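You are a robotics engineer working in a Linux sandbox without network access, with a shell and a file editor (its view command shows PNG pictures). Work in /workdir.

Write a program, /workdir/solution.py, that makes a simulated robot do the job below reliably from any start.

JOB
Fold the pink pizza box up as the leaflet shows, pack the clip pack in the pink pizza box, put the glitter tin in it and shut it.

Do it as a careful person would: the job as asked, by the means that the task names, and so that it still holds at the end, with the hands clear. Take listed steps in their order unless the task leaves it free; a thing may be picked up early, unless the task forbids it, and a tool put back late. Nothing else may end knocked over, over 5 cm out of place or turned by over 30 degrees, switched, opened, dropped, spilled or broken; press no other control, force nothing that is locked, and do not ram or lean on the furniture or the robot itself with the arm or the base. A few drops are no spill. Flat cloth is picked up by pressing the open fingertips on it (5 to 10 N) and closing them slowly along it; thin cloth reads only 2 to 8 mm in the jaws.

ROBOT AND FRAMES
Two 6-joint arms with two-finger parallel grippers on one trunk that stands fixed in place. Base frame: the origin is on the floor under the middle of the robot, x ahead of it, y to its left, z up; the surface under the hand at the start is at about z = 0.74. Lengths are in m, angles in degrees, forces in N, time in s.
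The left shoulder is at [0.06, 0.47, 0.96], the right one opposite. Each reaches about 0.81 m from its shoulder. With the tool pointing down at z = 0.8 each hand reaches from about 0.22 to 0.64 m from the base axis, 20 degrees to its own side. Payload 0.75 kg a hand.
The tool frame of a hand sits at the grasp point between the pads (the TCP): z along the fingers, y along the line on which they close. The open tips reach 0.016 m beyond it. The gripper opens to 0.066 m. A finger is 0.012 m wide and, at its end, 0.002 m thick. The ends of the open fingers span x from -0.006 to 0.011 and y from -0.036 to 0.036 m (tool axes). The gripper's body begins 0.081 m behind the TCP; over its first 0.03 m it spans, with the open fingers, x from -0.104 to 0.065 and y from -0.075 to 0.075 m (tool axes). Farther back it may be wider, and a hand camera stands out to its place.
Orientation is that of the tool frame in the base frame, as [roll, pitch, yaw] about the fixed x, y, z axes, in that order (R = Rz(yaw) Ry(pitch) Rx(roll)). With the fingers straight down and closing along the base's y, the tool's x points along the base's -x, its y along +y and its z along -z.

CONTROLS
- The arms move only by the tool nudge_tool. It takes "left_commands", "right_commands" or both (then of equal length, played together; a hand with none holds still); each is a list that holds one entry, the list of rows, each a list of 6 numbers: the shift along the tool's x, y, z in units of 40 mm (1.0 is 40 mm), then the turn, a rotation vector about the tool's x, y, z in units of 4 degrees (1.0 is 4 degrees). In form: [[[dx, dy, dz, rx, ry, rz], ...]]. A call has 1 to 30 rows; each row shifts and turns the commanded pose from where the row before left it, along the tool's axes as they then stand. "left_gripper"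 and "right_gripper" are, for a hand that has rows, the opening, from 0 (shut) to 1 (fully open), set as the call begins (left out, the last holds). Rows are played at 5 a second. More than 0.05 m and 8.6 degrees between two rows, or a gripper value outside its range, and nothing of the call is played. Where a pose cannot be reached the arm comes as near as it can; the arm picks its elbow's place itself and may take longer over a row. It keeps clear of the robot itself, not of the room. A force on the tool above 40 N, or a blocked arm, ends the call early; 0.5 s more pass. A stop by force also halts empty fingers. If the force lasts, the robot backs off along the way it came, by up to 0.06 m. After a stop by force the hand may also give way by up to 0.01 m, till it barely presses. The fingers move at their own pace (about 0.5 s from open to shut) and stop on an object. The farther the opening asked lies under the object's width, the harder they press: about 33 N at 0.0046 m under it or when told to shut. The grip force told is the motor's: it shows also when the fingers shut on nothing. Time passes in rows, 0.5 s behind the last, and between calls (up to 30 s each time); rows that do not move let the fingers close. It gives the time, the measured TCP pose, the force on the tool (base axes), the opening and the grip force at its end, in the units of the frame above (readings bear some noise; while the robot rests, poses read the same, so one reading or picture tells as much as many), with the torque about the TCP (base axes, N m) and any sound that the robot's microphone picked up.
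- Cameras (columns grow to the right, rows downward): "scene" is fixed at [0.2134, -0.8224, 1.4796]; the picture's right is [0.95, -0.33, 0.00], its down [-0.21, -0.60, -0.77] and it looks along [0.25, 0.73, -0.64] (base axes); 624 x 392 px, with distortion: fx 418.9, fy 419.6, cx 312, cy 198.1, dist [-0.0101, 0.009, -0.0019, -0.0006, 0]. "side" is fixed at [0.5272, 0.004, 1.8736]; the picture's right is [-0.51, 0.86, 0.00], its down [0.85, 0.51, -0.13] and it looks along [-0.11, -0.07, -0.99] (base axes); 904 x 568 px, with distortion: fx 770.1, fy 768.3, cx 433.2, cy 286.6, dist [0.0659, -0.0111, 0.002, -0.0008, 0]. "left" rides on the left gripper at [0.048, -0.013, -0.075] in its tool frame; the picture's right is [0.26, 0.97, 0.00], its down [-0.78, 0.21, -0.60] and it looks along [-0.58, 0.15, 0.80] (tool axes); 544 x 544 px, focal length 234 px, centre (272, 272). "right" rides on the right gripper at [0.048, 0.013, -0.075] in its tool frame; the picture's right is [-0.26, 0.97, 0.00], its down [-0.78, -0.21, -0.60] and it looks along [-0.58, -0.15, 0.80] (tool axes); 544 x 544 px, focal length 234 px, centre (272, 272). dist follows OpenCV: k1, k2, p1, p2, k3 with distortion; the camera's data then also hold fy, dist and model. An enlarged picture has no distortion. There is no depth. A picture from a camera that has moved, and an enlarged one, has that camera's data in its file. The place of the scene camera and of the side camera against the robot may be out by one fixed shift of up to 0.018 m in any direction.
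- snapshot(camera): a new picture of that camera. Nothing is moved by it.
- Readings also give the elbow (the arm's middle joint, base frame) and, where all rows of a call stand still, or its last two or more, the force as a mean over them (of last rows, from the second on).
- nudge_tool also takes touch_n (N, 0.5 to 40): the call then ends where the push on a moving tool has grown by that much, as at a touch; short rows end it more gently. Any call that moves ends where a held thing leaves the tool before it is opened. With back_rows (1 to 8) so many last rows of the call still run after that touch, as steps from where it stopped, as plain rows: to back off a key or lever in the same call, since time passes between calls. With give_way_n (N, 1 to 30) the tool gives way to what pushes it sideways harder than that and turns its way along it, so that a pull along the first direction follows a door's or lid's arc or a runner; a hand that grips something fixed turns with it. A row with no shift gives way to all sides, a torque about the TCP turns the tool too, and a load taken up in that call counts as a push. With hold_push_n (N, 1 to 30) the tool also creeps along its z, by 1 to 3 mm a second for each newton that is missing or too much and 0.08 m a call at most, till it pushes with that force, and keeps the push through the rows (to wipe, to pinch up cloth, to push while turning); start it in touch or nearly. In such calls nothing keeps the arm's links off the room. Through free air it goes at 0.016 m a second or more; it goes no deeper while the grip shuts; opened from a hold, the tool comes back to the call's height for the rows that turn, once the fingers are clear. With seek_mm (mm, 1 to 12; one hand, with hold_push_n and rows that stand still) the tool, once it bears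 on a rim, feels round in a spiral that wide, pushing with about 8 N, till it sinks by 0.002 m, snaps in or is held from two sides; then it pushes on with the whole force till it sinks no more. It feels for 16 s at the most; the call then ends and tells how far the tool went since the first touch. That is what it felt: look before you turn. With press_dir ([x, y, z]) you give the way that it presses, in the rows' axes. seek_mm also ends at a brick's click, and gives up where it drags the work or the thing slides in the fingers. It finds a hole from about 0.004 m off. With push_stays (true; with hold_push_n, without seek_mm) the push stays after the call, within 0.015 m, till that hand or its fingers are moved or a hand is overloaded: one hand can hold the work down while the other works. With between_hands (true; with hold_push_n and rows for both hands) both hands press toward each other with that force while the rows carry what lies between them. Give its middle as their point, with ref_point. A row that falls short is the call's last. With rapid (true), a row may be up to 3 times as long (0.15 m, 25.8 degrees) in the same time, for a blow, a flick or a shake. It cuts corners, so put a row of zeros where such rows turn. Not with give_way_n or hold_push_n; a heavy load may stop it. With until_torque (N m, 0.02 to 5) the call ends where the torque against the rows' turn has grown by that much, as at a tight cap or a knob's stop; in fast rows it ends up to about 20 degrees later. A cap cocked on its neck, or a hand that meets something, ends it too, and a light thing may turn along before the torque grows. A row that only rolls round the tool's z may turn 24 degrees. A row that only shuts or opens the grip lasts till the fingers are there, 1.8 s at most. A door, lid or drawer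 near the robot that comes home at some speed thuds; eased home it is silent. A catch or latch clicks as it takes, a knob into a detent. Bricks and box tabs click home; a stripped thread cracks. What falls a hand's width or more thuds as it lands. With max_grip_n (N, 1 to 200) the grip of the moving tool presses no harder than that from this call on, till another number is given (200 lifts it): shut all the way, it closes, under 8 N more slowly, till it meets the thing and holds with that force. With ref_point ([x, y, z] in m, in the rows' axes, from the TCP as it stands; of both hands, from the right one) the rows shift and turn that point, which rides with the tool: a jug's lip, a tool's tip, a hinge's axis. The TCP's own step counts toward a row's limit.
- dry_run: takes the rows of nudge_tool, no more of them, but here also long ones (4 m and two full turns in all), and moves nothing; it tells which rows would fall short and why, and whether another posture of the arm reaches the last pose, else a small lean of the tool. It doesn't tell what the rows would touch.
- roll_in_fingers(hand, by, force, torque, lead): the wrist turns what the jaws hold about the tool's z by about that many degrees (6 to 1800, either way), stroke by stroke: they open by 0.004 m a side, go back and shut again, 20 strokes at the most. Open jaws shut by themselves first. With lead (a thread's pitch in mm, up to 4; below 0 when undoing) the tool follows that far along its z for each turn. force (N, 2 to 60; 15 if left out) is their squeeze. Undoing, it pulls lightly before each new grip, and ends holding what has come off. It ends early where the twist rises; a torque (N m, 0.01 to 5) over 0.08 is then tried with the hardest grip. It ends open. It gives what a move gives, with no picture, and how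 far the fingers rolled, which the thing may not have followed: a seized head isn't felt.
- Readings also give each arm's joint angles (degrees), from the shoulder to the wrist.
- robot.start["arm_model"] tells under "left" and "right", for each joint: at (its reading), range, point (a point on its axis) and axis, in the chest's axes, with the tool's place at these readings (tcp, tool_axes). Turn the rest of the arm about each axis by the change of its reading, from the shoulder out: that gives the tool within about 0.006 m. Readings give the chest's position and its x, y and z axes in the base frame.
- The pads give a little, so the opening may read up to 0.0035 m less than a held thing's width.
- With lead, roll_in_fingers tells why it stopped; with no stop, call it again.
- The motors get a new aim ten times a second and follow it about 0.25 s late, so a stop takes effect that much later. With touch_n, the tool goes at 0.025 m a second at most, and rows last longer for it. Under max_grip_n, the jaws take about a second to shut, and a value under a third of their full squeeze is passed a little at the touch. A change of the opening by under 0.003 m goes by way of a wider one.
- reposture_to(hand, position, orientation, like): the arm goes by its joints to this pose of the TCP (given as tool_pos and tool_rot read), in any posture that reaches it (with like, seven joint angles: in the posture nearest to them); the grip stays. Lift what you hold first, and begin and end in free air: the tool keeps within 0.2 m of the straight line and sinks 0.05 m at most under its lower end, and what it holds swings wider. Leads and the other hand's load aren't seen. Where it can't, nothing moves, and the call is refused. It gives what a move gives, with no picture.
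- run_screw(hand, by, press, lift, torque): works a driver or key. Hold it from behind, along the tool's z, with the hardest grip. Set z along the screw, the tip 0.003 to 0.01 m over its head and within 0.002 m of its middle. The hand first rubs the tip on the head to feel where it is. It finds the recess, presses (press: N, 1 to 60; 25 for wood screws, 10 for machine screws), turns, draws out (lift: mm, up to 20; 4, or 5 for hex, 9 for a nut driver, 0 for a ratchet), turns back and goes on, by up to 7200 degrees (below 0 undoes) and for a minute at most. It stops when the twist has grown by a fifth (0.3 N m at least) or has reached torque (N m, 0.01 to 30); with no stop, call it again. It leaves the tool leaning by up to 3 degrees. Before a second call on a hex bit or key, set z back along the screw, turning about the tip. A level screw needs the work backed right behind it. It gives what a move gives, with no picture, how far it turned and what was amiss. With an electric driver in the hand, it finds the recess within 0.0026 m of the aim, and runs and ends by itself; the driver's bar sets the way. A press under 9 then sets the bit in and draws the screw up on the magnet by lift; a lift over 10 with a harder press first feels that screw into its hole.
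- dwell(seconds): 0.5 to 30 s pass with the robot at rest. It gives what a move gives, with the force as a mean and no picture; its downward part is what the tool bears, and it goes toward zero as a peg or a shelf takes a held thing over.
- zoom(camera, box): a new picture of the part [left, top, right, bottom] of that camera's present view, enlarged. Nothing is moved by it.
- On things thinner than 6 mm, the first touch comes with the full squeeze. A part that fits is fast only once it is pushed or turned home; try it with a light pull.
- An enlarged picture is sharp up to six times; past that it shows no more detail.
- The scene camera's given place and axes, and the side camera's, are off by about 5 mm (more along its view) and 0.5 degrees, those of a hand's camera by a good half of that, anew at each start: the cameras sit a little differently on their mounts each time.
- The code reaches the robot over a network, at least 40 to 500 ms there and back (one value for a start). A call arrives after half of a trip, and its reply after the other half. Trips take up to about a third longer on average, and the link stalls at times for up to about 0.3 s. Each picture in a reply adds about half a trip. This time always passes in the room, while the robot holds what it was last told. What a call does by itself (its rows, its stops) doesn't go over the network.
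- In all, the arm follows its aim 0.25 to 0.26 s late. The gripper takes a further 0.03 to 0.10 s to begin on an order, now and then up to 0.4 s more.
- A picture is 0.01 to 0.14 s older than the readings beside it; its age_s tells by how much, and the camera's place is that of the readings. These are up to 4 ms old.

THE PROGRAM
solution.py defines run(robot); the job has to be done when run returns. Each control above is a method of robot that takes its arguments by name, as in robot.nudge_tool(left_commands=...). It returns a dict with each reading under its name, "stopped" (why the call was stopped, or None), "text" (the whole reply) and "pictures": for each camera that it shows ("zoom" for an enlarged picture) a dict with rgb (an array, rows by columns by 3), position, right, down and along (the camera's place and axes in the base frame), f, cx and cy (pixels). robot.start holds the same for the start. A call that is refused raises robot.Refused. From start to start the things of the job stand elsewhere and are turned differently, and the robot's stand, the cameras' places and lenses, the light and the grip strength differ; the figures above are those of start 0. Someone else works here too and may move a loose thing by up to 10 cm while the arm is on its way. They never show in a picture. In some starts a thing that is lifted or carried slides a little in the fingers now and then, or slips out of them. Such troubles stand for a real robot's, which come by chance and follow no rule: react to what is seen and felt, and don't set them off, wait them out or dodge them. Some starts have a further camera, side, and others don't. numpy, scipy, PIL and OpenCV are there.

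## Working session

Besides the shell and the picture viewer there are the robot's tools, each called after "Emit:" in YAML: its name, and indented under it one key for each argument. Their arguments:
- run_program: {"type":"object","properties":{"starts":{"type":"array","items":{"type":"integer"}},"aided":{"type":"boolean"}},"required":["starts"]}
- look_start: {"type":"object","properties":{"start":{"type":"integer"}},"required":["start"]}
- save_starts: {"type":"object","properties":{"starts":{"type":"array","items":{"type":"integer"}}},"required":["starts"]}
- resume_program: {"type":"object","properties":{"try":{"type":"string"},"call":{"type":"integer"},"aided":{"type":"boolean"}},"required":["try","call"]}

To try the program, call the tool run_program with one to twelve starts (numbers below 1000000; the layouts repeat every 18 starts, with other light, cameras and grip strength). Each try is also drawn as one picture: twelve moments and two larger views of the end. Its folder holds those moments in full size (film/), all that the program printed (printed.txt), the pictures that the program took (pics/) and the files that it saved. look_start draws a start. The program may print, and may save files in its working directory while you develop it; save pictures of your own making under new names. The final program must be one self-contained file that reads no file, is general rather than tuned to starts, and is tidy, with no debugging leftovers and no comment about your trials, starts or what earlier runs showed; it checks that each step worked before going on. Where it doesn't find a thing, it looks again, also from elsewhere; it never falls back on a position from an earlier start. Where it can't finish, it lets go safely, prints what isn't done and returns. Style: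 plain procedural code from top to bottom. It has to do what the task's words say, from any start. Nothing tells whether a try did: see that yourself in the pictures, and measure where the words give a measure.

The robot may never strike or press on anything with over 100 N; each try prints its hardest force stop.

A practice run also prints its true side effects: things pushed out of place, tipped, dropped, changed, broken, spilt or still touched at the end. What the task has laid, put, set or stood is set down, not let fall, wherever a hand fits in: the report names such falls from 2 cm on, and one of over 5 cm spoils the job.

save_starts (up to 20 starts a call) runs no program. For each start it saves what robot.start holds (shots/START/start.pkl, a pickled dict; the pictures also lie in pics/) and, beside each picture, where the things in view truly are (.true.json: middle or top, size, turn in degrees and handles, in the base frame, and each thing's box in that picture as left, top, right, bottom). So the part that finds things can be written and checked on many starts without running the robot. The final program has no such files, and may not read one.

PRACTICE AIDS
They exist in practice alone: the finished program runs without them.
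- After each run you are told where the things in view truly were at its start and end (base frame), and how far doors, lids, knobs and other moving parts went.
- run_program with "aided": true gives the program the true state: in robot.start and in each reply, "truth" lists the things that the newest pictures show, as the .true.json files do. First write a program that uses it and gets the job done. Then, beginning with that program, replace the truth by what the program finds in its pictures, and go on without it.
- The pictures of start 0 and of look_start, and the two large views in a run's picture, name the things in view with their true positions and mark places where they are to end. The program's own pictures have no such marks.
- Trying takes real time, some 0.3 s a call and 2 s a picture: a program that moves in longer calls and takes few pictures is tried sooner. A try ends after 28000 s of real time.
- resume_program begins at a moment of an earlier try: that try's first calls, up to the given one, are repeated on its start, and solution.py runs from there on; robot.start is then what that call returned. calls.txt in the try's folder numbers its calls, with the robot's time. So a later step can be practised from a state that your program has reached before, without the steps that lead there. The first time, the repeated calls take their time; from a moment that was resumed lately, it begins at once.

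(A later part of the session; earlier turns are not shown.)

Emit:
run_program:
  starts: [1,2,5,6,15,17,0]
  aided: true

```text
start 1: the program ran to its end; ended at 376 s after 271 calls; force stops 0; side effects: gift box is still touched; picture: runs/034_start1/film.png
truly, at the start (base frame, m): pink pizza box middle [0.286, -0.103, 0.741], turned 168.0 degrees; clip pack middle [0.365, 0.237, 0.754], turned 136.0 degrees; pink pizza box inside top [0.286, -0.105, 0.743], turned 168.0 degrees; glitter tin middle [0.459, 0.32, 0.754], turned 122.0 degrees; pink pizza box left side middle [0.41, -0.129, 0.741], turned to 0.0 degrees (shut 90.0, open 0.0); pink pizza box front wall middle [0.313, 0.025, 0.741], turned to -0.0 degrees (shut 90.0, open 0.0); pink pizza box left front ear middle [0.437, 0.001, 0.741], turned to -0.0 degrees (shut 90.0, open 0.0); goods tray middle [0.406, 0.273, 0.745], turned 132.0 degrees; pink pizza box back wall middle [0.259, -0.232, 0.741], turned to -0.0 degrees (shut 90.0, open 0.0); pink pizza box wall top middle [0.319, 0.053, 0.741], turned to -0.0 degrees (shut 90.0, open 0.0); pink pizza box left back ear middle [0.383, -0.257, 0.741], turned to 0.0 degrees (shut 90.0, open 0.0); pink pizza box right side middle [0.163, -0.077, 0.741], turned to 0.0 degrees (shut 90.0, open 0.0); pink pizza box inner wall middle [0.325, 0.079, 0.741], turned to 0.0 degrees (shut 90.0, open 0.0); pink pizza box right front ear middle [0.19, 0.052, 0.741], turned to -0.0 degrees (shut 90.0, open 0.0); pink pizza box lid middle [0.234, -0.355, 0.741], turned to 0.0 degrees (shut 90.0, open 0.0); box leaflet middle [0.676, -0.104, 0.873], turned -100.0 degrees
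truly, at the end (base frame, m): pink pizza box middle [0.34, -0.11, 0.741], turned 180.0 degrees; clip pack middle [0.365, 0.237, 0.754], turned 136.0 degrees; pink pizza box inside top [0.34, -0.111, 0.743], turned 180.0 degrees; glitter tin middle [0.459, 0.32, 0.754], turned 122.0 degrees; pink pizza box back wall middle [0.339, -0.241, 0.741], turned to 0.1 degrees (shut 90.0, open 0.0); pink pizza box right side middle [0.235, -0.109, 0.766], turned to 82.8 degrees (shut 90.0, open 0.0); pink pizza box left side middle [0.444, -0.111, 0.766], turned to 82.8 degrees (shut 90.0, open 0.0); pink pizza box left back ear middle [0.445, -0.241, 0.765], turned to -4.8 degrees (shut 90.0, open 0.0); pink pizza box right back ear middle [0.229, -0.239, 0.765], turned to -9.6 degrees (shut 90.0, open 0.0); pink pizza box inner wall middle [0.34, 0.004, 0.795], turned to 65.6 degrees (shut 90.0, open 0.0); pink pizza box wall top middle [0.341, 0.027, 0.783], turned to 43.1 degrees (shut 90.0, open 0.0); pink pizza box right front ear middle [0.265, -0.005, 0.769], turned to 87.5 degrees (shut 90.0, open 0.0); pink pizza box front wall middle [0.341, 0.012, 0.761], turned to 51.3 degrees (shut 90.0, open 0.0); pink pizza box left front ear middle [0.416, -0.004, 0.769], turned to 83.4 degrees (shut 90.0, open 0.0); pink pizza box lid middle [0.338, -0.367, 0.742], turned to -0.1 degrees (shut 90.0, open 0.0); pink pizza box right lid wing middle [0.221, -0.369, 0.742], turned to 0.1 degrees (shut 90.0, open 0.0)
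truly, parts that move: pink pizza box left side turns from 90 (shut) to 0 (open) degrees: 0 at the start, 0 to 144.7 on the way, 82.8 at the end; pink pizza box front wall turns from 90 (shut) to 0 (open) degrees: -0 at the start, -0.3 to 92.9 on the way, 51.3 at the end; pink pizza box left front ear turns from 90 (shut) to 0 (open) degrees: -0 at the start, -19.4 to 162.8 on the way, 83.4 at the end; pink pizza box back wall turns from 90 (shut) to 0 (open) degrees: -0 at the start, -0.5 to 0.4 on the way, 0.1 at the end; pink pizza box wall top turns from 90 (shut) to 0 (open) degrees: -0 at the start, -0.5 to 79.1 on the way, 43.1 at the end; pink pizza box left back ear turns from 90 (shut) to 0 (open) degrees: 0 at the start, -19.7 to 0.1 on the way, -4.8 at the end; pink pizza box right side turns from 90 (shut) to 0 (open) degrees: 0 at the start, 0 to 148.1 on the way, 82.8 at the end; pink pizza box inner wall turns from 90 (shut) to 0 (open) degrees: 0 at the start, 0 to 112.3 on the way, 65.6 at the end

start 2: the program ran to its end; ended at 685 s after 476 calls; force stops 3, the hardest at 43 N; side effects: none; picture: runs/034_start2/film.png
truly, at the start (base frame, m): pink pizza box middle [0.368, -0.097, 0.741], turned 177.0 degrees; clip pack middle [0.38, 0.23, 0.754], turned -146.0 degrees; pink pizza box inside top [0.368, -0.099, 0.743], turned 177.0 degrees; glitter tin middle [0.318, 0.338, 0.754], turned -160.0 degrees; pink pizza box right side middle [0.242, -0.091, 0.741], turned to 0.0 degrees (shut 90.0, open 0.0); pink pizza box back wall middle [0.362, -0.228, 0.741], turned to -0.0 degrees (shut 90.0, open 0.0); goods tray middle [0.353, 0.278, 0.745], turned -150.0 degrees; pink pizza box right back ear middle [0.236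, -0.222, 0.741], turned to 0.0 degrees (shut 90.0, open 0.0); pink pizza box front wall middle [0.374, 0.034, 0.741], turned to -0.0 degrees (shut 90.0, open 0.0); pink pizza box left side middle [0.494, -0.103, 0.741], turned to 0.0 degrees (shut 90.0, open 0.0); pink pizza box inner wall middle [0.377, 0.089, 0.741], turned to 0.0 degrees (shut 90.0, open 0.0); pink pizza box right front ear middle [0.248, 0.041, 0.741], turned to -0.0 degrees (shut 90.0, open 0.0); pink pizza box wall top middle [0.375, 0.062, 0.741], turned to -0.0 degrees (shut 90.0, open 0.0); pink pizza box left back ear middle [0.488, -0.234, 0.741], turned to 0.0 degrees (shut 90.0, open 0.0); pink pizza box left front ear middle [0.5, 0.029, 0.741], turned to -0.0 degrees (shut 90.0, open 0.0); pink pizza box lid middle [0.356, -0.354, 0.741], turned to 0.0 degrees (shut 90.0, open 0.0)
truly, at the end (base frame, m): pink pizza box middle [0.384, -0.084, 0.741], turned 179.0 degrees; clip pack middle [0.342, -0.069, 0.753], turned 179.0 degrees; pink pizza box inside top [0.384, -0.086, 0.743], turned 179.0 degrees; glitter tin middle [0.428, -0.05, 0.753], turned -86.0 degrees; pink pizza box wall top middle [0.386, 0.019, 0.791], turned to 81.1 degrees (shut 90.0, open 0.0); pink pizza box front wall middle [0.386, 0.022, 0.766], turned to 89.5 degrees (shut 90.0, open 0.0); pink pizza box inner wall middle [0.386, 0.015, 0.767], turned to 98.0 degrees (shut 90.0, open 0.0); pink pizza box lid flap middle [0.386, 0.012, 0.764], turned to 88.8 degrees (shut 90.0, open 0.0); pink pizza box lid middle [0.384, -0.089, 0.787], turned to 91.5 degrees (shut 90.0, open 0.0); pink pizza box right front ear middle [0.314, 0.02, 0.766], turned to 89.6 degrees (shut 90.0, open 0.0); pink pizza box right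 lid wing middle [0.289, -0.085, 0.768], turned to 94.0 degrees (shut 90.0, open 0.0); pink pizza box left lid wing middle [0.481, -0.088, 0.768], turned to 91.2 degrees (shut 90.0, open 0.0); pink pizza box right side middle [0.283, -0.083, 0.766], turned to 89.4 degrees (shut 90.0, open 0.0); pink pizza box left side middle [0.486, -0.086, 0.766], turned to 89.7 degrees (shut 90.0, open 0.0); pink pizza box back wall middle [0.383, -0.191, 0.766], turned to 90.3 degrees (shut 90.0, open 0.0); pink pizza box right back ear middle [0.309, -0.187, 0.766], turned to 89.8 degrees (shut 90.0, open 0.0)
truly, parts that move: pink pizza box right side turns from 90 (shut) to 0 (open) degrees: 0 at the start, 0 to 153.9 on the way, 89.4 at the end; pink pizza box back wall turns from 90 (shut) to 0 (open) degrees: -0 at the start, -0.4 to 90.6 on the way, 90.3 at the end; pink pizza box right back ear turns from 90 (shut) to 0 (open) degrees: 0 at the start, -51.9 to 172 on the way, 89.8 at the end; pink pizza box front wall turns from 90 (shut) to 0 (open) degrees: -0 at the start, -0.7 to 90.7 on the way, 89.5 at the end; pink pizza box left side turns from 90 (shut) to 0 (open) degrees: 0 at the start, 0 to 145.9 on the way, 89.7 at the end; pink pizza box inner wall turns from 90 (shut) to 0 (open) degrees: 0 at the start, 0 to 110.3 on the way, 98 at the end; pink pizza box right front ear turns from 90 (shut) to 0 (open) degrees: -0 at the start, -51.9 to 172 on the way, 89.6 at the end; pink pizza box wall top turns from 90 (shut) to 0 (open) degrees: -0 at the start, -0.4 to 98.3 on the way, 81.1 at the end

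start 5: the program ran to its end; ended at 735 s after 488 calls; force stops 2, the hardest at 44 N; side effects: gift box lid is still touched; picture: runs/034_start5/film.png
truly, at the start (base frame, m): pink pizza box middle [0.357, -0.105, 0.741], turned -175.0 degrees; clip pack middle [0.447, 0.214, 0.754], turned 115.0 degrees; pink pizza box inside top [0.357, -0.106, 0.743], turned -175.0 degrees; glitter tin middle [0.564, 0.258, 0.754], turned 101.0 degrees; pink pizza box right side middle [0.231, -0.116, 0.741], turned to 0.0 degrees (shut 90.0, open 0.0); pink pizza box inner wall middle [0.339, 0.081, 0.741], turned to 0.0 degrees (shut 90.0, open 0.0); pink pizza box right front ear middle [0.219, 0.016, 0.741], turned to -0.0 degrees (shut 90.0, open 0.0); pink pizza box wall top middle [0.342, 0.054, 0.741], turned to -0.0 degrees (shut 90.0, open 0.0); pink pizza box front wall middle [0.345, 0.026, 0.741], turned to -0.0 degrees (shut 90.0, open 0.0); pink pizza box right back ear middle [0.244, -0.246, 0.741], turned to 0.0 degrees (shut 90.0, open 0.0); pink pizza box back wall middle [0.369, -0.235, 0.741], turned to -0.0 degrees (shut 90.0, open 0.0); pink pizza box left front ear middle [0.47, 0.039, 0.741], turned to -0.0 degrees (shut 90.0, open 0.0); pink pizza box left side middle [0.482, -0.093, 0.741], turned to 0.0 degrees (shut 90.0, open 0.0); goods tray middle [0.499, 0.234, 0.745], turned 111.0 degrees; pink pizza box left back ear middle [0.494, -0.223, 0.741], turned to 0.0 degrees (shut 90.0, open 0.0); pink pizza box right lid wing middle [0.265, -0.375, 0.741], turned to 0.0 degrees (shut 90.0, open 0.0)
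truly, at the end (base frame, m): pink pizza box middle [0.394, -0.08, 0.741], turned 180.0 degrees; clip pack middle [0.35, -0.063, 0.753], turned 179.0 degrees; pink pizza box inside top [0.394, -0.082, 0.743], turned 180.0 degrees; glitter tin middle [0.435, -0.047, 0.753], turned 129.0 degrees; pink pizza box lid flap middle [0.394, -0.001, 0.856], turned to 96.6 degrees (shut 90.0, open 0.0); pink pizza box wall top middle [0.394, 0.023, 0.791], turned to 80.5 degrees (shut 90.0, open 0.0); pink pizza box lid middle [0.394, -0.099, 0.833], turned to 70.8 degrees (shut 90.0, open 0.0); pink pizza box front wall middle [0.394, 0.026, 0.766], turned to 89.5 degrees (shut 90.0, open 0.0); pink pizza box inner wall middle [0.394, 0.019, 0.768], turned to 98.6 degrees (shut 90.0, open 0.0); pink pizza box right front ear middle [0.321, 0.023, 0.766], turned to 89.6 degrees (shut 90.0, open 0.0); pink pizza box left front ear middle [0.466, 0.023, 0.766], turned to 89.6 degrees (shut 90.0, open 0.0); pink pizza box right lid wing middle [0.298, -0.088, 0.816], turned to 95.0 degrees (shut 90.0, open 0.0); pink pizza box left lid wing middle [0.488, -0.088, 0.817], turned to 98.8 degrees (shut 90.0, open 0.0); pink pizza box right side middle [0.292, -0.08, 0.766], turned to 89.8 degrees (shut 90.0, open 0.0); pink pizza box left side middle [0.495, -0.08, 0.766], turned to 89.4 degrees (shut 90.0, open 0.0); pink pizza box back wall middle [0.393, -0.189, 0.766], turned to 84.6 degrees (shut 90.0, open 0.0)
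truly, parts that move: pink pizza box right side turns from 90 (shut) to 0 (open) degrees: 0 at the start, 0 to 157 on the way, 89.8 at the end; pink pizza box inner wall turns from 90 (shut) to 0 (open) degrees: 0 at the start, 0 to 108.8 on the way, 98.6 at the end; pink pizza box right front ear turns from 90 (shut) to 0 (open) degrees: -0 at the start, -56.9 to 172 on the way, 89.6 at the end; pink pizza box wall top turns from 90 (shut) to 0 (open) degrees: -0 at the start, -0.4 to 98 on the way, 80.5 at the end; pink pizza box front wall turns from 90 (shut) to 0 (open) degrees: -0 at the start, -0.9 to 90.9 on the way, 89.5 at the end; pink pizza box right back ear turns from 90 (shut) to 0 (open) degrees: 0 at the start, -57.3 to 167.8 on the way, 91.3 at the end; pink pizza box back wall turns from 90 (shut) to 0 (open) degrees: -0 at the start, -1.2 to 90.6 on the way, 84.6 at the end; pink pizza box left front ear turns from 90 (shut) to 0 (open) degrees: -0 at the start, -24.3 to 163.6 on the way, 89.6 at the end

start 6: the program ran to its end; ended at 718 s after 508 calls; force stops 6, the hardest at 47 N; side effects: gift box lid is still touched; picture: runs/034_start6/film.png
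truly, at the start (base frame, m): pink pizza box middle [0.311, -0.076, 0.741], turned -157.0 degrees; clip pack middle [0.344, 0.34, 0.754], turned 58.0 degrees; pink pizza box inside top [0.311, -0.077, 0.743], turned -157.0 degrees; glitter tin middle [0.445, 0.266, 0.754], turned 44.0 degrees; goods tray middle [0.388, 0.308, 0.745], turned 54.0 degrees; pink pizza box front wall middle [0.259, 0.045, 0.741], turned to -0.0 degrees (shut 90.0, open 0.0); pink pizza box wall top middle [0.248, 0.071, 0.741], turned to -0.0 degrees (shut 90.0, open 0.0); pink pizza box inner wall middle [0.237, 0.096, 0.741], turned to 0.0 degrees (shut 90.0, open 0.0); pink pizza box left front ear middle [0.374, 0.096, 0.741], turned to -0.0 degrees (shut 90.0, open 0.0); pink pizza box left side middle [0.427, -0.026, 0.741], turned to 0.0 degrees (shut 90.0, open 0.0); pink pizza box right side middle [0.195, -0.125, 0.741], turned to 0.0 degrees (shut 90.0, open 0.0); pink pizza box back wall middle [0.363, -0.196, 0.741], turned to -0.0 degrees (shut 90.0, open 0.0); pink pizza box left back ear middle [0.478, -0.146, 0.741], turned to 0.0 degrees (shut 90.0, open 0.0); pink pizza box right back ear middle [0.247, -0.245, 0.741], turned to 0.0 degrees (shut 90.0, open 0.0)
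truly, at the end (base frame, m): pink pizza box middle [0.393, -0.078, 0.741], turned 180.0 degrees; clip pack middle [0.349, -0.063, 0.753], turned 179.0 degrees; pink pizza box inside top [0.393, -0.08, 0.743], turned 180.0 degrees; glitter tin middle [0.435, -0.045, 0.753], turned 118.0 degrees; pink pizza box lid flap middle [0.394, 0.003, 0.851], turned to 96.1 degrees (shut 90.0, open 0.0); pink pizza box wall top middle [0.394, 0.025, 0.791], turned to 81.4 degrees (shut 90.0, open 0.0); pink pizza box lid middle [0.393, -0.096, 0.831], turned to 71.8 degrees (shut 90.0, open 0.0); pink pizza box front wall middle [0.394, 0.028, 0.766], turned to 89.5 degrees (shut 90.0, open 0.0); pink pizza box inner wall middle [0.394, 0.021, 0.767], turned to 97.7 degrees (shut 90.0, open 0.0); pink pizza box left front ear middle [0.466, 0.025, 0.766], turned to 89.6 degrees (shut 90.0, open 0.0); pink pizza box right lid wing middle [0.296, -0.085, 0.814], turned to 87.6 degrees (shut 90.0, open 0.0); pink pizza box left lid wing middle [0.487, -0.086, 0.814], turned to 98.4 degrees (shut 90.0, open 0.0); pink pizza box right side middle [0.292, -0.078, 0.766], turned to 89.7 degrees (shut 90.0, open 0.0); pink pizza box left side middle [0.495, -0.079, 0.766], turned to 89.4 degrees (shut 90.0, open 0.0); pink pizza box back wall middle [0.393, -0.187, 0.766], turned to 84.8 degrees (shut 90.0, open 0.0); pink pizza box right back ear middle [0.319, -0.182, 0.766], turned to 89.2 degrees (shut 90.0, open 0.0)
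truly, parts that move: pink pizza box front wall turns from 90 (shut) to 0 (open) degrees: -0 at the start, -0.4 to 90.6 on the way, 89.5 at the end; pink pizza box wall top turns from 90 (shut) to 0 (open) degrees: -0 at the start, -0.4 to 98.1 on the way, 81.4 at the end; pink pizza box inner wall turns from 90 (shut) to 0 (open) degrees: 0 at the start, 0 to 109.5 on the way, 97.7 at the end; pink pizza box left front ear turns from 90 (shut) to 0 (open) degrees: -0 at the start, -22.3 to 168.9 on the way, 89.6 at the end; pink pizza box left side turns from 90 (shut) to 0 (open) degrees: 0 at the start, 0 to 145.8 on the way, 89.4 at the end; pink pizza box right side turns from 90 (shut) to 0 (open) degrees: 0 at the start, 0 to 160.5 on the way, 89.7 at the end; pink pizza box back wall turns from 90 (shut) to 0 (open) degrees: -0 at the start, -0.5 to 90.6 on the way, 84.8 at the end; pink pizza box left back ear turns from 90 (shut) to 0 (open) degrees: 0 at the start, -22.6 to 167.4 on the way, 92.5 at the end

start 15: the program ran to its end; ended at 754 s after 447 calls; force stops 2, the hardest at 40 N; side effects: none; picture: runs/034_start15/film.png
truly, at the start (base frame, m): pink pizza box middle [0.416, -0.098, 0.741], turned 167.0 degrees; clip pack middle [0.368, 0.289, 0.754], turned 97.0 degrees; pink pizza box inside top [0.416, -0.1, 0.743], turned 167.0 degrees; glitter tin middle [0.492, 0.296, 0.754], turned 83.0 degrees; pink pizza box right side middle [0.293, -0.07, 0.741], turned to 0.0 degrees (shut 90.0, open 0.0); pink pizza box right front ear middle [0.323, 0.059, 0.741], turned to -0.0 degrees (shut 90.0, open 0.0); pink pizza box front wall middle [0.446, 0.029, 0.741], turned to -0.0 degrees (shut 90.0, open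 0.0); pink pizza box wall top middle [0.452, 0.057, 0.741], turned to -0.0 degrees (shut 90.0, open 0.0); pink pizza box inner wall middle [0.458, 0.083, 0.741], turned to 0.0 degrees (shut 90.0, open 0.0); goods tray middle [0.423, 0.292, 0.745], turned 93.0 degrees; pink pizza box right back ear middle [0.264, -0.198, 0.741], turned to 0.0 degrees (shut 90.0, open 0.0); pink pizza box back wall middle [0.387, -0.226, 0.741], turned to -0.0 degrees (shut 90.0, open 0.0); pink pizza box left side middle [0.539, -0.127, 0.741], turned to 0.0 degrees (shut 90.0, open 0.0); pink pizza box left front ear middle [0.569, 0.002, 0.741], turned to -0.0 degrees (shut 90.0, open 0.0); pink pizza box left back ear middle [0.51, -0.254, 0.741], turned to 0.0 degrees (shut 90.0, open 0.0); pink pizza box right lid wing middle [0.245, -0.326, 0.741], turned to 0.0 degrees (shut 90.0, open 0.0)
truly, at the end (base frame, m): pink pizza box middle [0.394, -0.085, 0.741], turned -178.0 degrees; clip pack middle [0.399, 0.295, 0.754], turned 98.0 degrees; pink pizza box inside top [0.394, -0.086, 0.743], turned -178.0 degrees; glitter tin middle [0.435, -0.049, 0.753], turned 159.0 degrees; pink pizza box wall top middle [0.39, 0.019, 0.791], turned to 79.9 degrees (shut 90.0, open 0.0); pink pizza box front wall middle [0.39, 0.022, 0.766], turned to 89.5 degrees (shut 90.0, open 0.0); pink pizza box inner wall middle [0.39, 0.015, 0.768], turned to 99.2 degrees (shut 90.0, open 0.0); pink pizza box lid flap middle [0.39, 0.012, 0.764], turned to 89.0 degrees (shut 90.0, open 0.0); pink pizza box lid middle [0.394, -0.089, 0.787], turned to 91.4 degrees (shut 90.0, open 0.0); pink pizza box left front ear middle [0.463, 0.021, 0.766], turned to 89.6 degrees (shut 90.0, open 0.0); pink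 pizza box right lid wing middle [0.296, -0.09, 0.768], turned to 87.9 degrees (shut 90.0, open 0.0); pink pizza box right side middle [0.292, -0.088, 0.766], turned to 89.4 degrees (shut 90.0, open 0.0); pink pizza box left lid wing middle [0.489, -0.083, 0.768], turned to 95.1 degrees (shut 90.0, open 0.0); pink pizza box left side middle [0.496, -0.081, 0.766], turned to 89.4 degrees (shut 90.0, open 0.0); pink pizza box back wall middle [0.398, -0.191, 0.766], turned to 90.5 degrees (shut 90.0, open 0.0); pink pizza box right back ear middle [0.324, -0.19, 0.766], turned to 90.0 degrees (shut 90.0, open 0.0)
truly, parts that move: pink pizza box right side turns from 90 (shut) to 0 (open) degrees: 0 at the start, 0 to 149.1 on the way, 89.4 at the end; pink pizza box right front ear turns from 90 (shut) to 0 (open) degrees: -0 at the start, -34.3 to 172 on the way, 89.6 at the end; pink pizza box front wall turns from 90 (shut) to 0 (open) degrees: -0 at the start, -0.6 to 90.6 on the way, 89.5 at the end; pink pizza box wall top turns from 90 (shut) to 0 (open) degrees: -0 at the start, -0.6 to 97.4 on the way, 79.9 at the end; pink pizza box inner wall turns from 90 (shut) to 0 (open) degrees: 0 at the start, 0 to 110.2 on the way, 99.2 at the end; pink pizza box right back ear turns from 90 (shut) to 0 (open) degrees: 0 at the start, -34.5 to 168.4 on the way, 90 at the end; pink pizza box back wall turns from 90 (shut) to 0 (open) degrees: -0 at the start, -0.3 to 91.2 on the way, 90.5 at the end; pink pizza box left side turns from 90 (shut) to 0 (open) degrees: 0 at the start, 0 to 147.3 on the way, 89.4 at the end

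start 17: the program ran to its end; ended at 644 s after 489 calls; force stops 5, the hardest at 44 N; side effects: none; picture: runs/034_start17/film.png
truly, at the start (base frame, m): pink pizza box middle [0.391, -0.077, 0.741], turned 179.0 degrees; clip pack middle [0.44, 0.299, 0.754], turned -63.0 degrees; pink pizza box inside top [0.391, -0.079, 0.743], turned 179.0 degrees; glitter tin middle [0.325, 0.251, 0.754], turned -77.0 degrees; pink pizza box right side middle [0.265, -0.076, 0.741], turned to 0.0 degrees (shut 90.0, open 0.0); pink pizza box front wall middle [0.392, 0.054, 0.741], turned to -0.0 degrees (shut 90.0, open 0.0); pink pizza box right front ear middle [0.266, 0.056, 0.741], turned to -0.0 degrees (shut 90.0, open 0.0); pink pizza box back wall middle [0.39, -0.208, 0.741], turned to -0.0 degrees (shut 90.0, open 0.0); pink pizza box wall top middle [0.392, 0.082, 0.741], turned to -0.0 degrees (shut 90.0, open 0.0); pink pizza box right back ear middle [0.264, -0.207, 0.741], turned to 0.0 degrees (shut 90.0, open 0.0); pink pizza box left side middle [0.517, -0.078, 0.741], turned to 0.0 degrees (shut 90.0, open 0.0); pink pizza box inner wall middle [0.392, 0.109, 0.741], turned to 0.0 degrees (shut 90.0, open 0.0); goods tray middle [0.39, 0.278, 0.745], turned -67.0 degrees; pink pizza box left front ear middle [0.518, 0.054, 0.741], turned to -0.0 degrees (shut 90.0, open 0.0); pink pizza box left back ear middle [0.516, -0.209, 0.741], turned to 0.0 degrees (shut 90.0, open 0.0); pink pizza box lid middle [0.389, -0.334, 0.741], turned to 0.0 degrees (shut 90.0, open 0.0)
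truly, at the end (base frame, m): pink pizza box middle [0.387, -0.09, 0.741], turned -179.0 degrees; clip pack middle [0.343, -0.075, 0.753], turned -180.0 degrees; glitter tin middle [0.429, -0.055, 0.753], turned -2.0 degrees; pink pizza box wall top middle [0.386, 0.014, 0.791], turned to 84.2 degrees (shut 90.0, open 0.0); pink pizza box front wall middle [0.386, 0.017, 0.766], turned to 89.4 degrees (shut 90.0, open 0.0); pink pizza box lid flap middle [0.386, 0.006, 0.774], turned to 88.7 degrees (shut 90.0, open 0.0); pink pizza box inner wall middle [0.386, 0.01, 0.767], turned to 94.9 degrees (shut 90.0, open 0.0); pink pizza box lid middle [0.387, -0.096, 0.793], turned to 90.9 degrees (shut 90.0, open 0.0); pink pizza box right front ear middle [0.313, 0.013, 0.766], turned to 89.6 degrees (shut 90.0, open 0.0); pink pizza box left front ear middle [0.458, 0.015, 0.766], turned to 89.6 degrees (shut 90.0, open 0.0); pink pizza box right lid wing middle [0.292, -0.094, 0.773], turned to 96.8 degrees (shut 90.0, open 0.0); pink pizza box left lid wing middle [0.483, -0.091, 0.773], turned to 93.9 degrees (shut 90.0, open 0.0); pink pizza box right side middle [0.285, -0.091, 0.766], turned to 89.4 degrees (shut 90.0, open 0.0); pink pizza box left side middle [0.489, -0.088, 0.766], turned to 89.4 degrees (shut 90.0, open 0.0); pink pizza box back wall middle [0.388, -0.197, 0.766], turned to 88.0 degrees (shut 90.0, open 0.0); pink pizza box right back ear middle [0.314, -0.194, 0.766], turned to 89.4 degrees (shut 90.0, open 0.0)
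truly, parts that move: pink pizza box right side turns from 90 (shut) to 0 (open) degrees: 0 at the start, 0 to 156.1 on the way, 89.4 at the end; pink pizza box front wall turns from 90 (shut) to 0 (open) degrees: -0 at the start, -0.3 to 90.8 on the way, 89.4 at the end; pink pizza box right front ear turns from 90 (shut) to 0 (open) degrees: -0 at the start, -61.3 to 172 on the way, 89.6 at the end; pink pizza box back wall turns from 90 (shut) to 0 (open) degrees: -0 at the start, -0.3 to 90.6 on the way, 88 at the end; pink pizza box wall top turns from 90 (shut) to 0 (open) degrees: -0 at the start, -0.4 to 98.5 on the way, 84.2 at the end; pink pizza box right back ear turns from 90 (shut) to 0 (open) degrees: 0 at the start, -61.2 to 171.4 on the way, 89.4 at the end; pink pizza box left side turns from 90 (shut) to 0 (open) degrees: 0 at the start, 0 to 145.5 on the way, 89.4 at the end; pink pizza box inner wall turns from 90 (shut) to 0 (open) degrees: 0 at the start, 0 to 107.9 on the way, 94.9 at the end

start 0: the program ran to its end; ended at 830 s after 479 calls; force stops 3, the hardest at 46 N; side effects: none; picture: runs/034_start0/film.png
truly, at the start (base frame, m): pink pizza box middle [0.438, -0.091, 0.741], turned -156.0 degrees; clip pack middle [0.485, 0.324, 0.754], turned -71.0 degrees; pink pizza box inside top [0.439, -0.092, 0.743], turned -156.0 degrees; glitter tin middle [0.364, 0.292, 0.754], turned -85.0 degrees; pink pizza box right side middle [0.323, -0.142, 0.741], turned to 0.0 degrees (shut 90.0, open 0.0); goods tray middle [0.431, 0.31, 0.745], turned -75.0 degrees; pink pizza box right front ear middle [0.269, -0.021, 0.741], turned to -0.0 degrees (shut 90.0, open 0.0); pink pizza box inner wall middle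 [0.362, 0.079, 0.741], turned to 0.0 degrees (shut 90.0, open 0.0); pink pizza box front wall middle [0.384, 0.029, 0.741], turned to -0.0 degrees (shut 90.0, open 0.0); pink pizza box wall top middle [0.373, 0.054, 0.741], turned to -0.0 degrees (shut 90.0, open 0.0); pink pizza box right back ear middle [0.376, -0.262, 0.741], turned to 0.0 degrees (shut 90.0, open 0.0); pink pizza box back wall middle [0.492, -0.211, 0.741], turned to -0.0 degrees (shut 90.0, open 0.0); pink pizza box left front ear middle [0.499, 0.082, 0.741], turned to -0.0 degrees (shut 90.0, open 0.0); pink pizza box left side middle [0.553, -0.039, 0.741], turned to 0.0 degrees (shut 90.0, open 0.0); pink pizza box left back ear middle [0.606, -0.159, 0.741], turned to 0.0 degrees (shut 90.0, open 0.0); pink pizza box right lid wing middle [0.438, -0.376, 0.741], turned to 0.0 degrees (shut 90.0, open 0.0)
truly, at the end (base frame, m): pink pizza box middle [0.389, -0.087, 0.741], turned -179.0 degrees; clip pack middle [0.344, -0.07, 0.753], turned -180.0 degrees; pink pizza box inside top [0.389, -0.088, 0.743], turned -179.0 degrees; glitter tin middle [0.432, -0.051, 0.753], turned -10.0 degrees; pink pizza box wall top middle [0.388, 0.017, 0.791], turned to 81.3 degrees (shut 90.0, open 0.0); pink pizza box front wall middle [0.388, 0.02, 0.766], turned to 89.5 degrees (shut 90.0, open 0.0); pink pizza box inner wall middle [0.388, 0.013, 0.767], turned to 97.8 degrees (shut 90.0, open 0.0); pink pizza box lid flap middle [0.388, 0.01, 0.764], turned to 89.1 degrees (shut 90.0, open 0.0); pink pizza box lid middle [0.389, -0.091, 0.787], turned to 91.3 degrees (shut 90.0, open 0.0); pink pizza box right front ear middle [0.316, 0.016, 0.766], turned to 89.6 degrees (shut 90.0, open 0.0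); pink pizza box left front ear middle [0.461, 0.017, 0.766], turned to 89.6 degrees (shut 90.0, open 0.0); pink pizza box right lid wing middle [0.292, -0.09, 0.768], turned to 87.9 degrees (shut 90.0, open 0.0); pink pizza box left lid wing middle [0.484, -0.088, 0.768], turned to 96.3 degrees (shut 90.0, open 0.0); pink pizza box right side middle [0.288, -0.088, 0.766], turned to 89.5 degrees (shut 90.0, open 0.0); pink pizza box left side middle [0.491, -0.086, 0.766], turned to 89.5 degrees (shut 90.0, open 0.0); pink pizza box back wall middle [0.391, -0.193, 0.766], turned to 90.6 degrees (shut 90.0, open 0.0)
truly, parts that move: pink pizza box right side turns from 90 (shut) to 0 (open) degrees: 0 at the start, 0 to 151.9 on the way, 89.5 at the end; pink pizza box right front ear turns from 90 (shut) to 0 (open) degrees: -0 at the start, -50.4 to 172 on the way, 89.6 at the end; pink pizza box inner wall turns from 90 (shut) to 0 (open) degrees: 0 at the start, 0 to 108.9 on the way, 97.8 at the end; pink pizza box front wall turns from 90 (shut) to 0 (open) degrees: -0 at the start, -0.5 to 91 on the way, 89.5 at the end; pink pizza box wall top turns from 90 (shut) to 0 (open) degrees: -0 at the start, -0.4 to 97.6 on the way, 81.3 at the end; pink pizza box right back ear turns from 90 (shut) to 0 (open) degrees: 0 at the start, -51 to 171.5 on the way, 94 at the end; pink pizza box back wall turns from 90 (shut) to 0 (open) degrees: -0 at the start, -0.3 to 90.7 on the way, 90.6 at the end; pink pizza box left front ear turns from 90 (shut) to 0 (open) degrees: -0 at the start, -23 to 162.9 on the way, 89.6 at the end
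```

```bash
cd /workdir && ls && ls runs | tail -20 && wc -l dev/*.py
```

```text
b.sh
dev
e.sh
lg.sh
mk.sh
pics
runs
s.sh
shots
solution.py
start0
tools
view
032_start1
032_start15
032_start17
032_start2
032_start5
032_start6
033_start0
033_start1
033_start15
033_start17
033_start2
033_start5
033_start6
034_start0
034_start1
034_start15
034_start17
034_start2
034_start5
034_start6
  289 dev/arm.py
   71 dev/box.py
   68 dev/cal0.py
   76 dev/dbg.py
   19 dev/e1.py
    7 dev/e10.py
   31 dev/e2.py
   22 dev/e3.py
   30 dev/e4.py
   39 dev/e5.py
   20 dev/e6.py
    8 dev/e7.py
    6 dev/e8.py
   30 dev/e9.py
   81 dev/job.py
   43 dev/lib0.py
   34 dev/model0.py
  512 dev/moves.py
    4 dev/s1.py
    6 dev/s2.py
    7 dev/s3.py
    9 dev/s4.py
    7 dev/s5.py
    7 dev/s6.py
 1426 total
```

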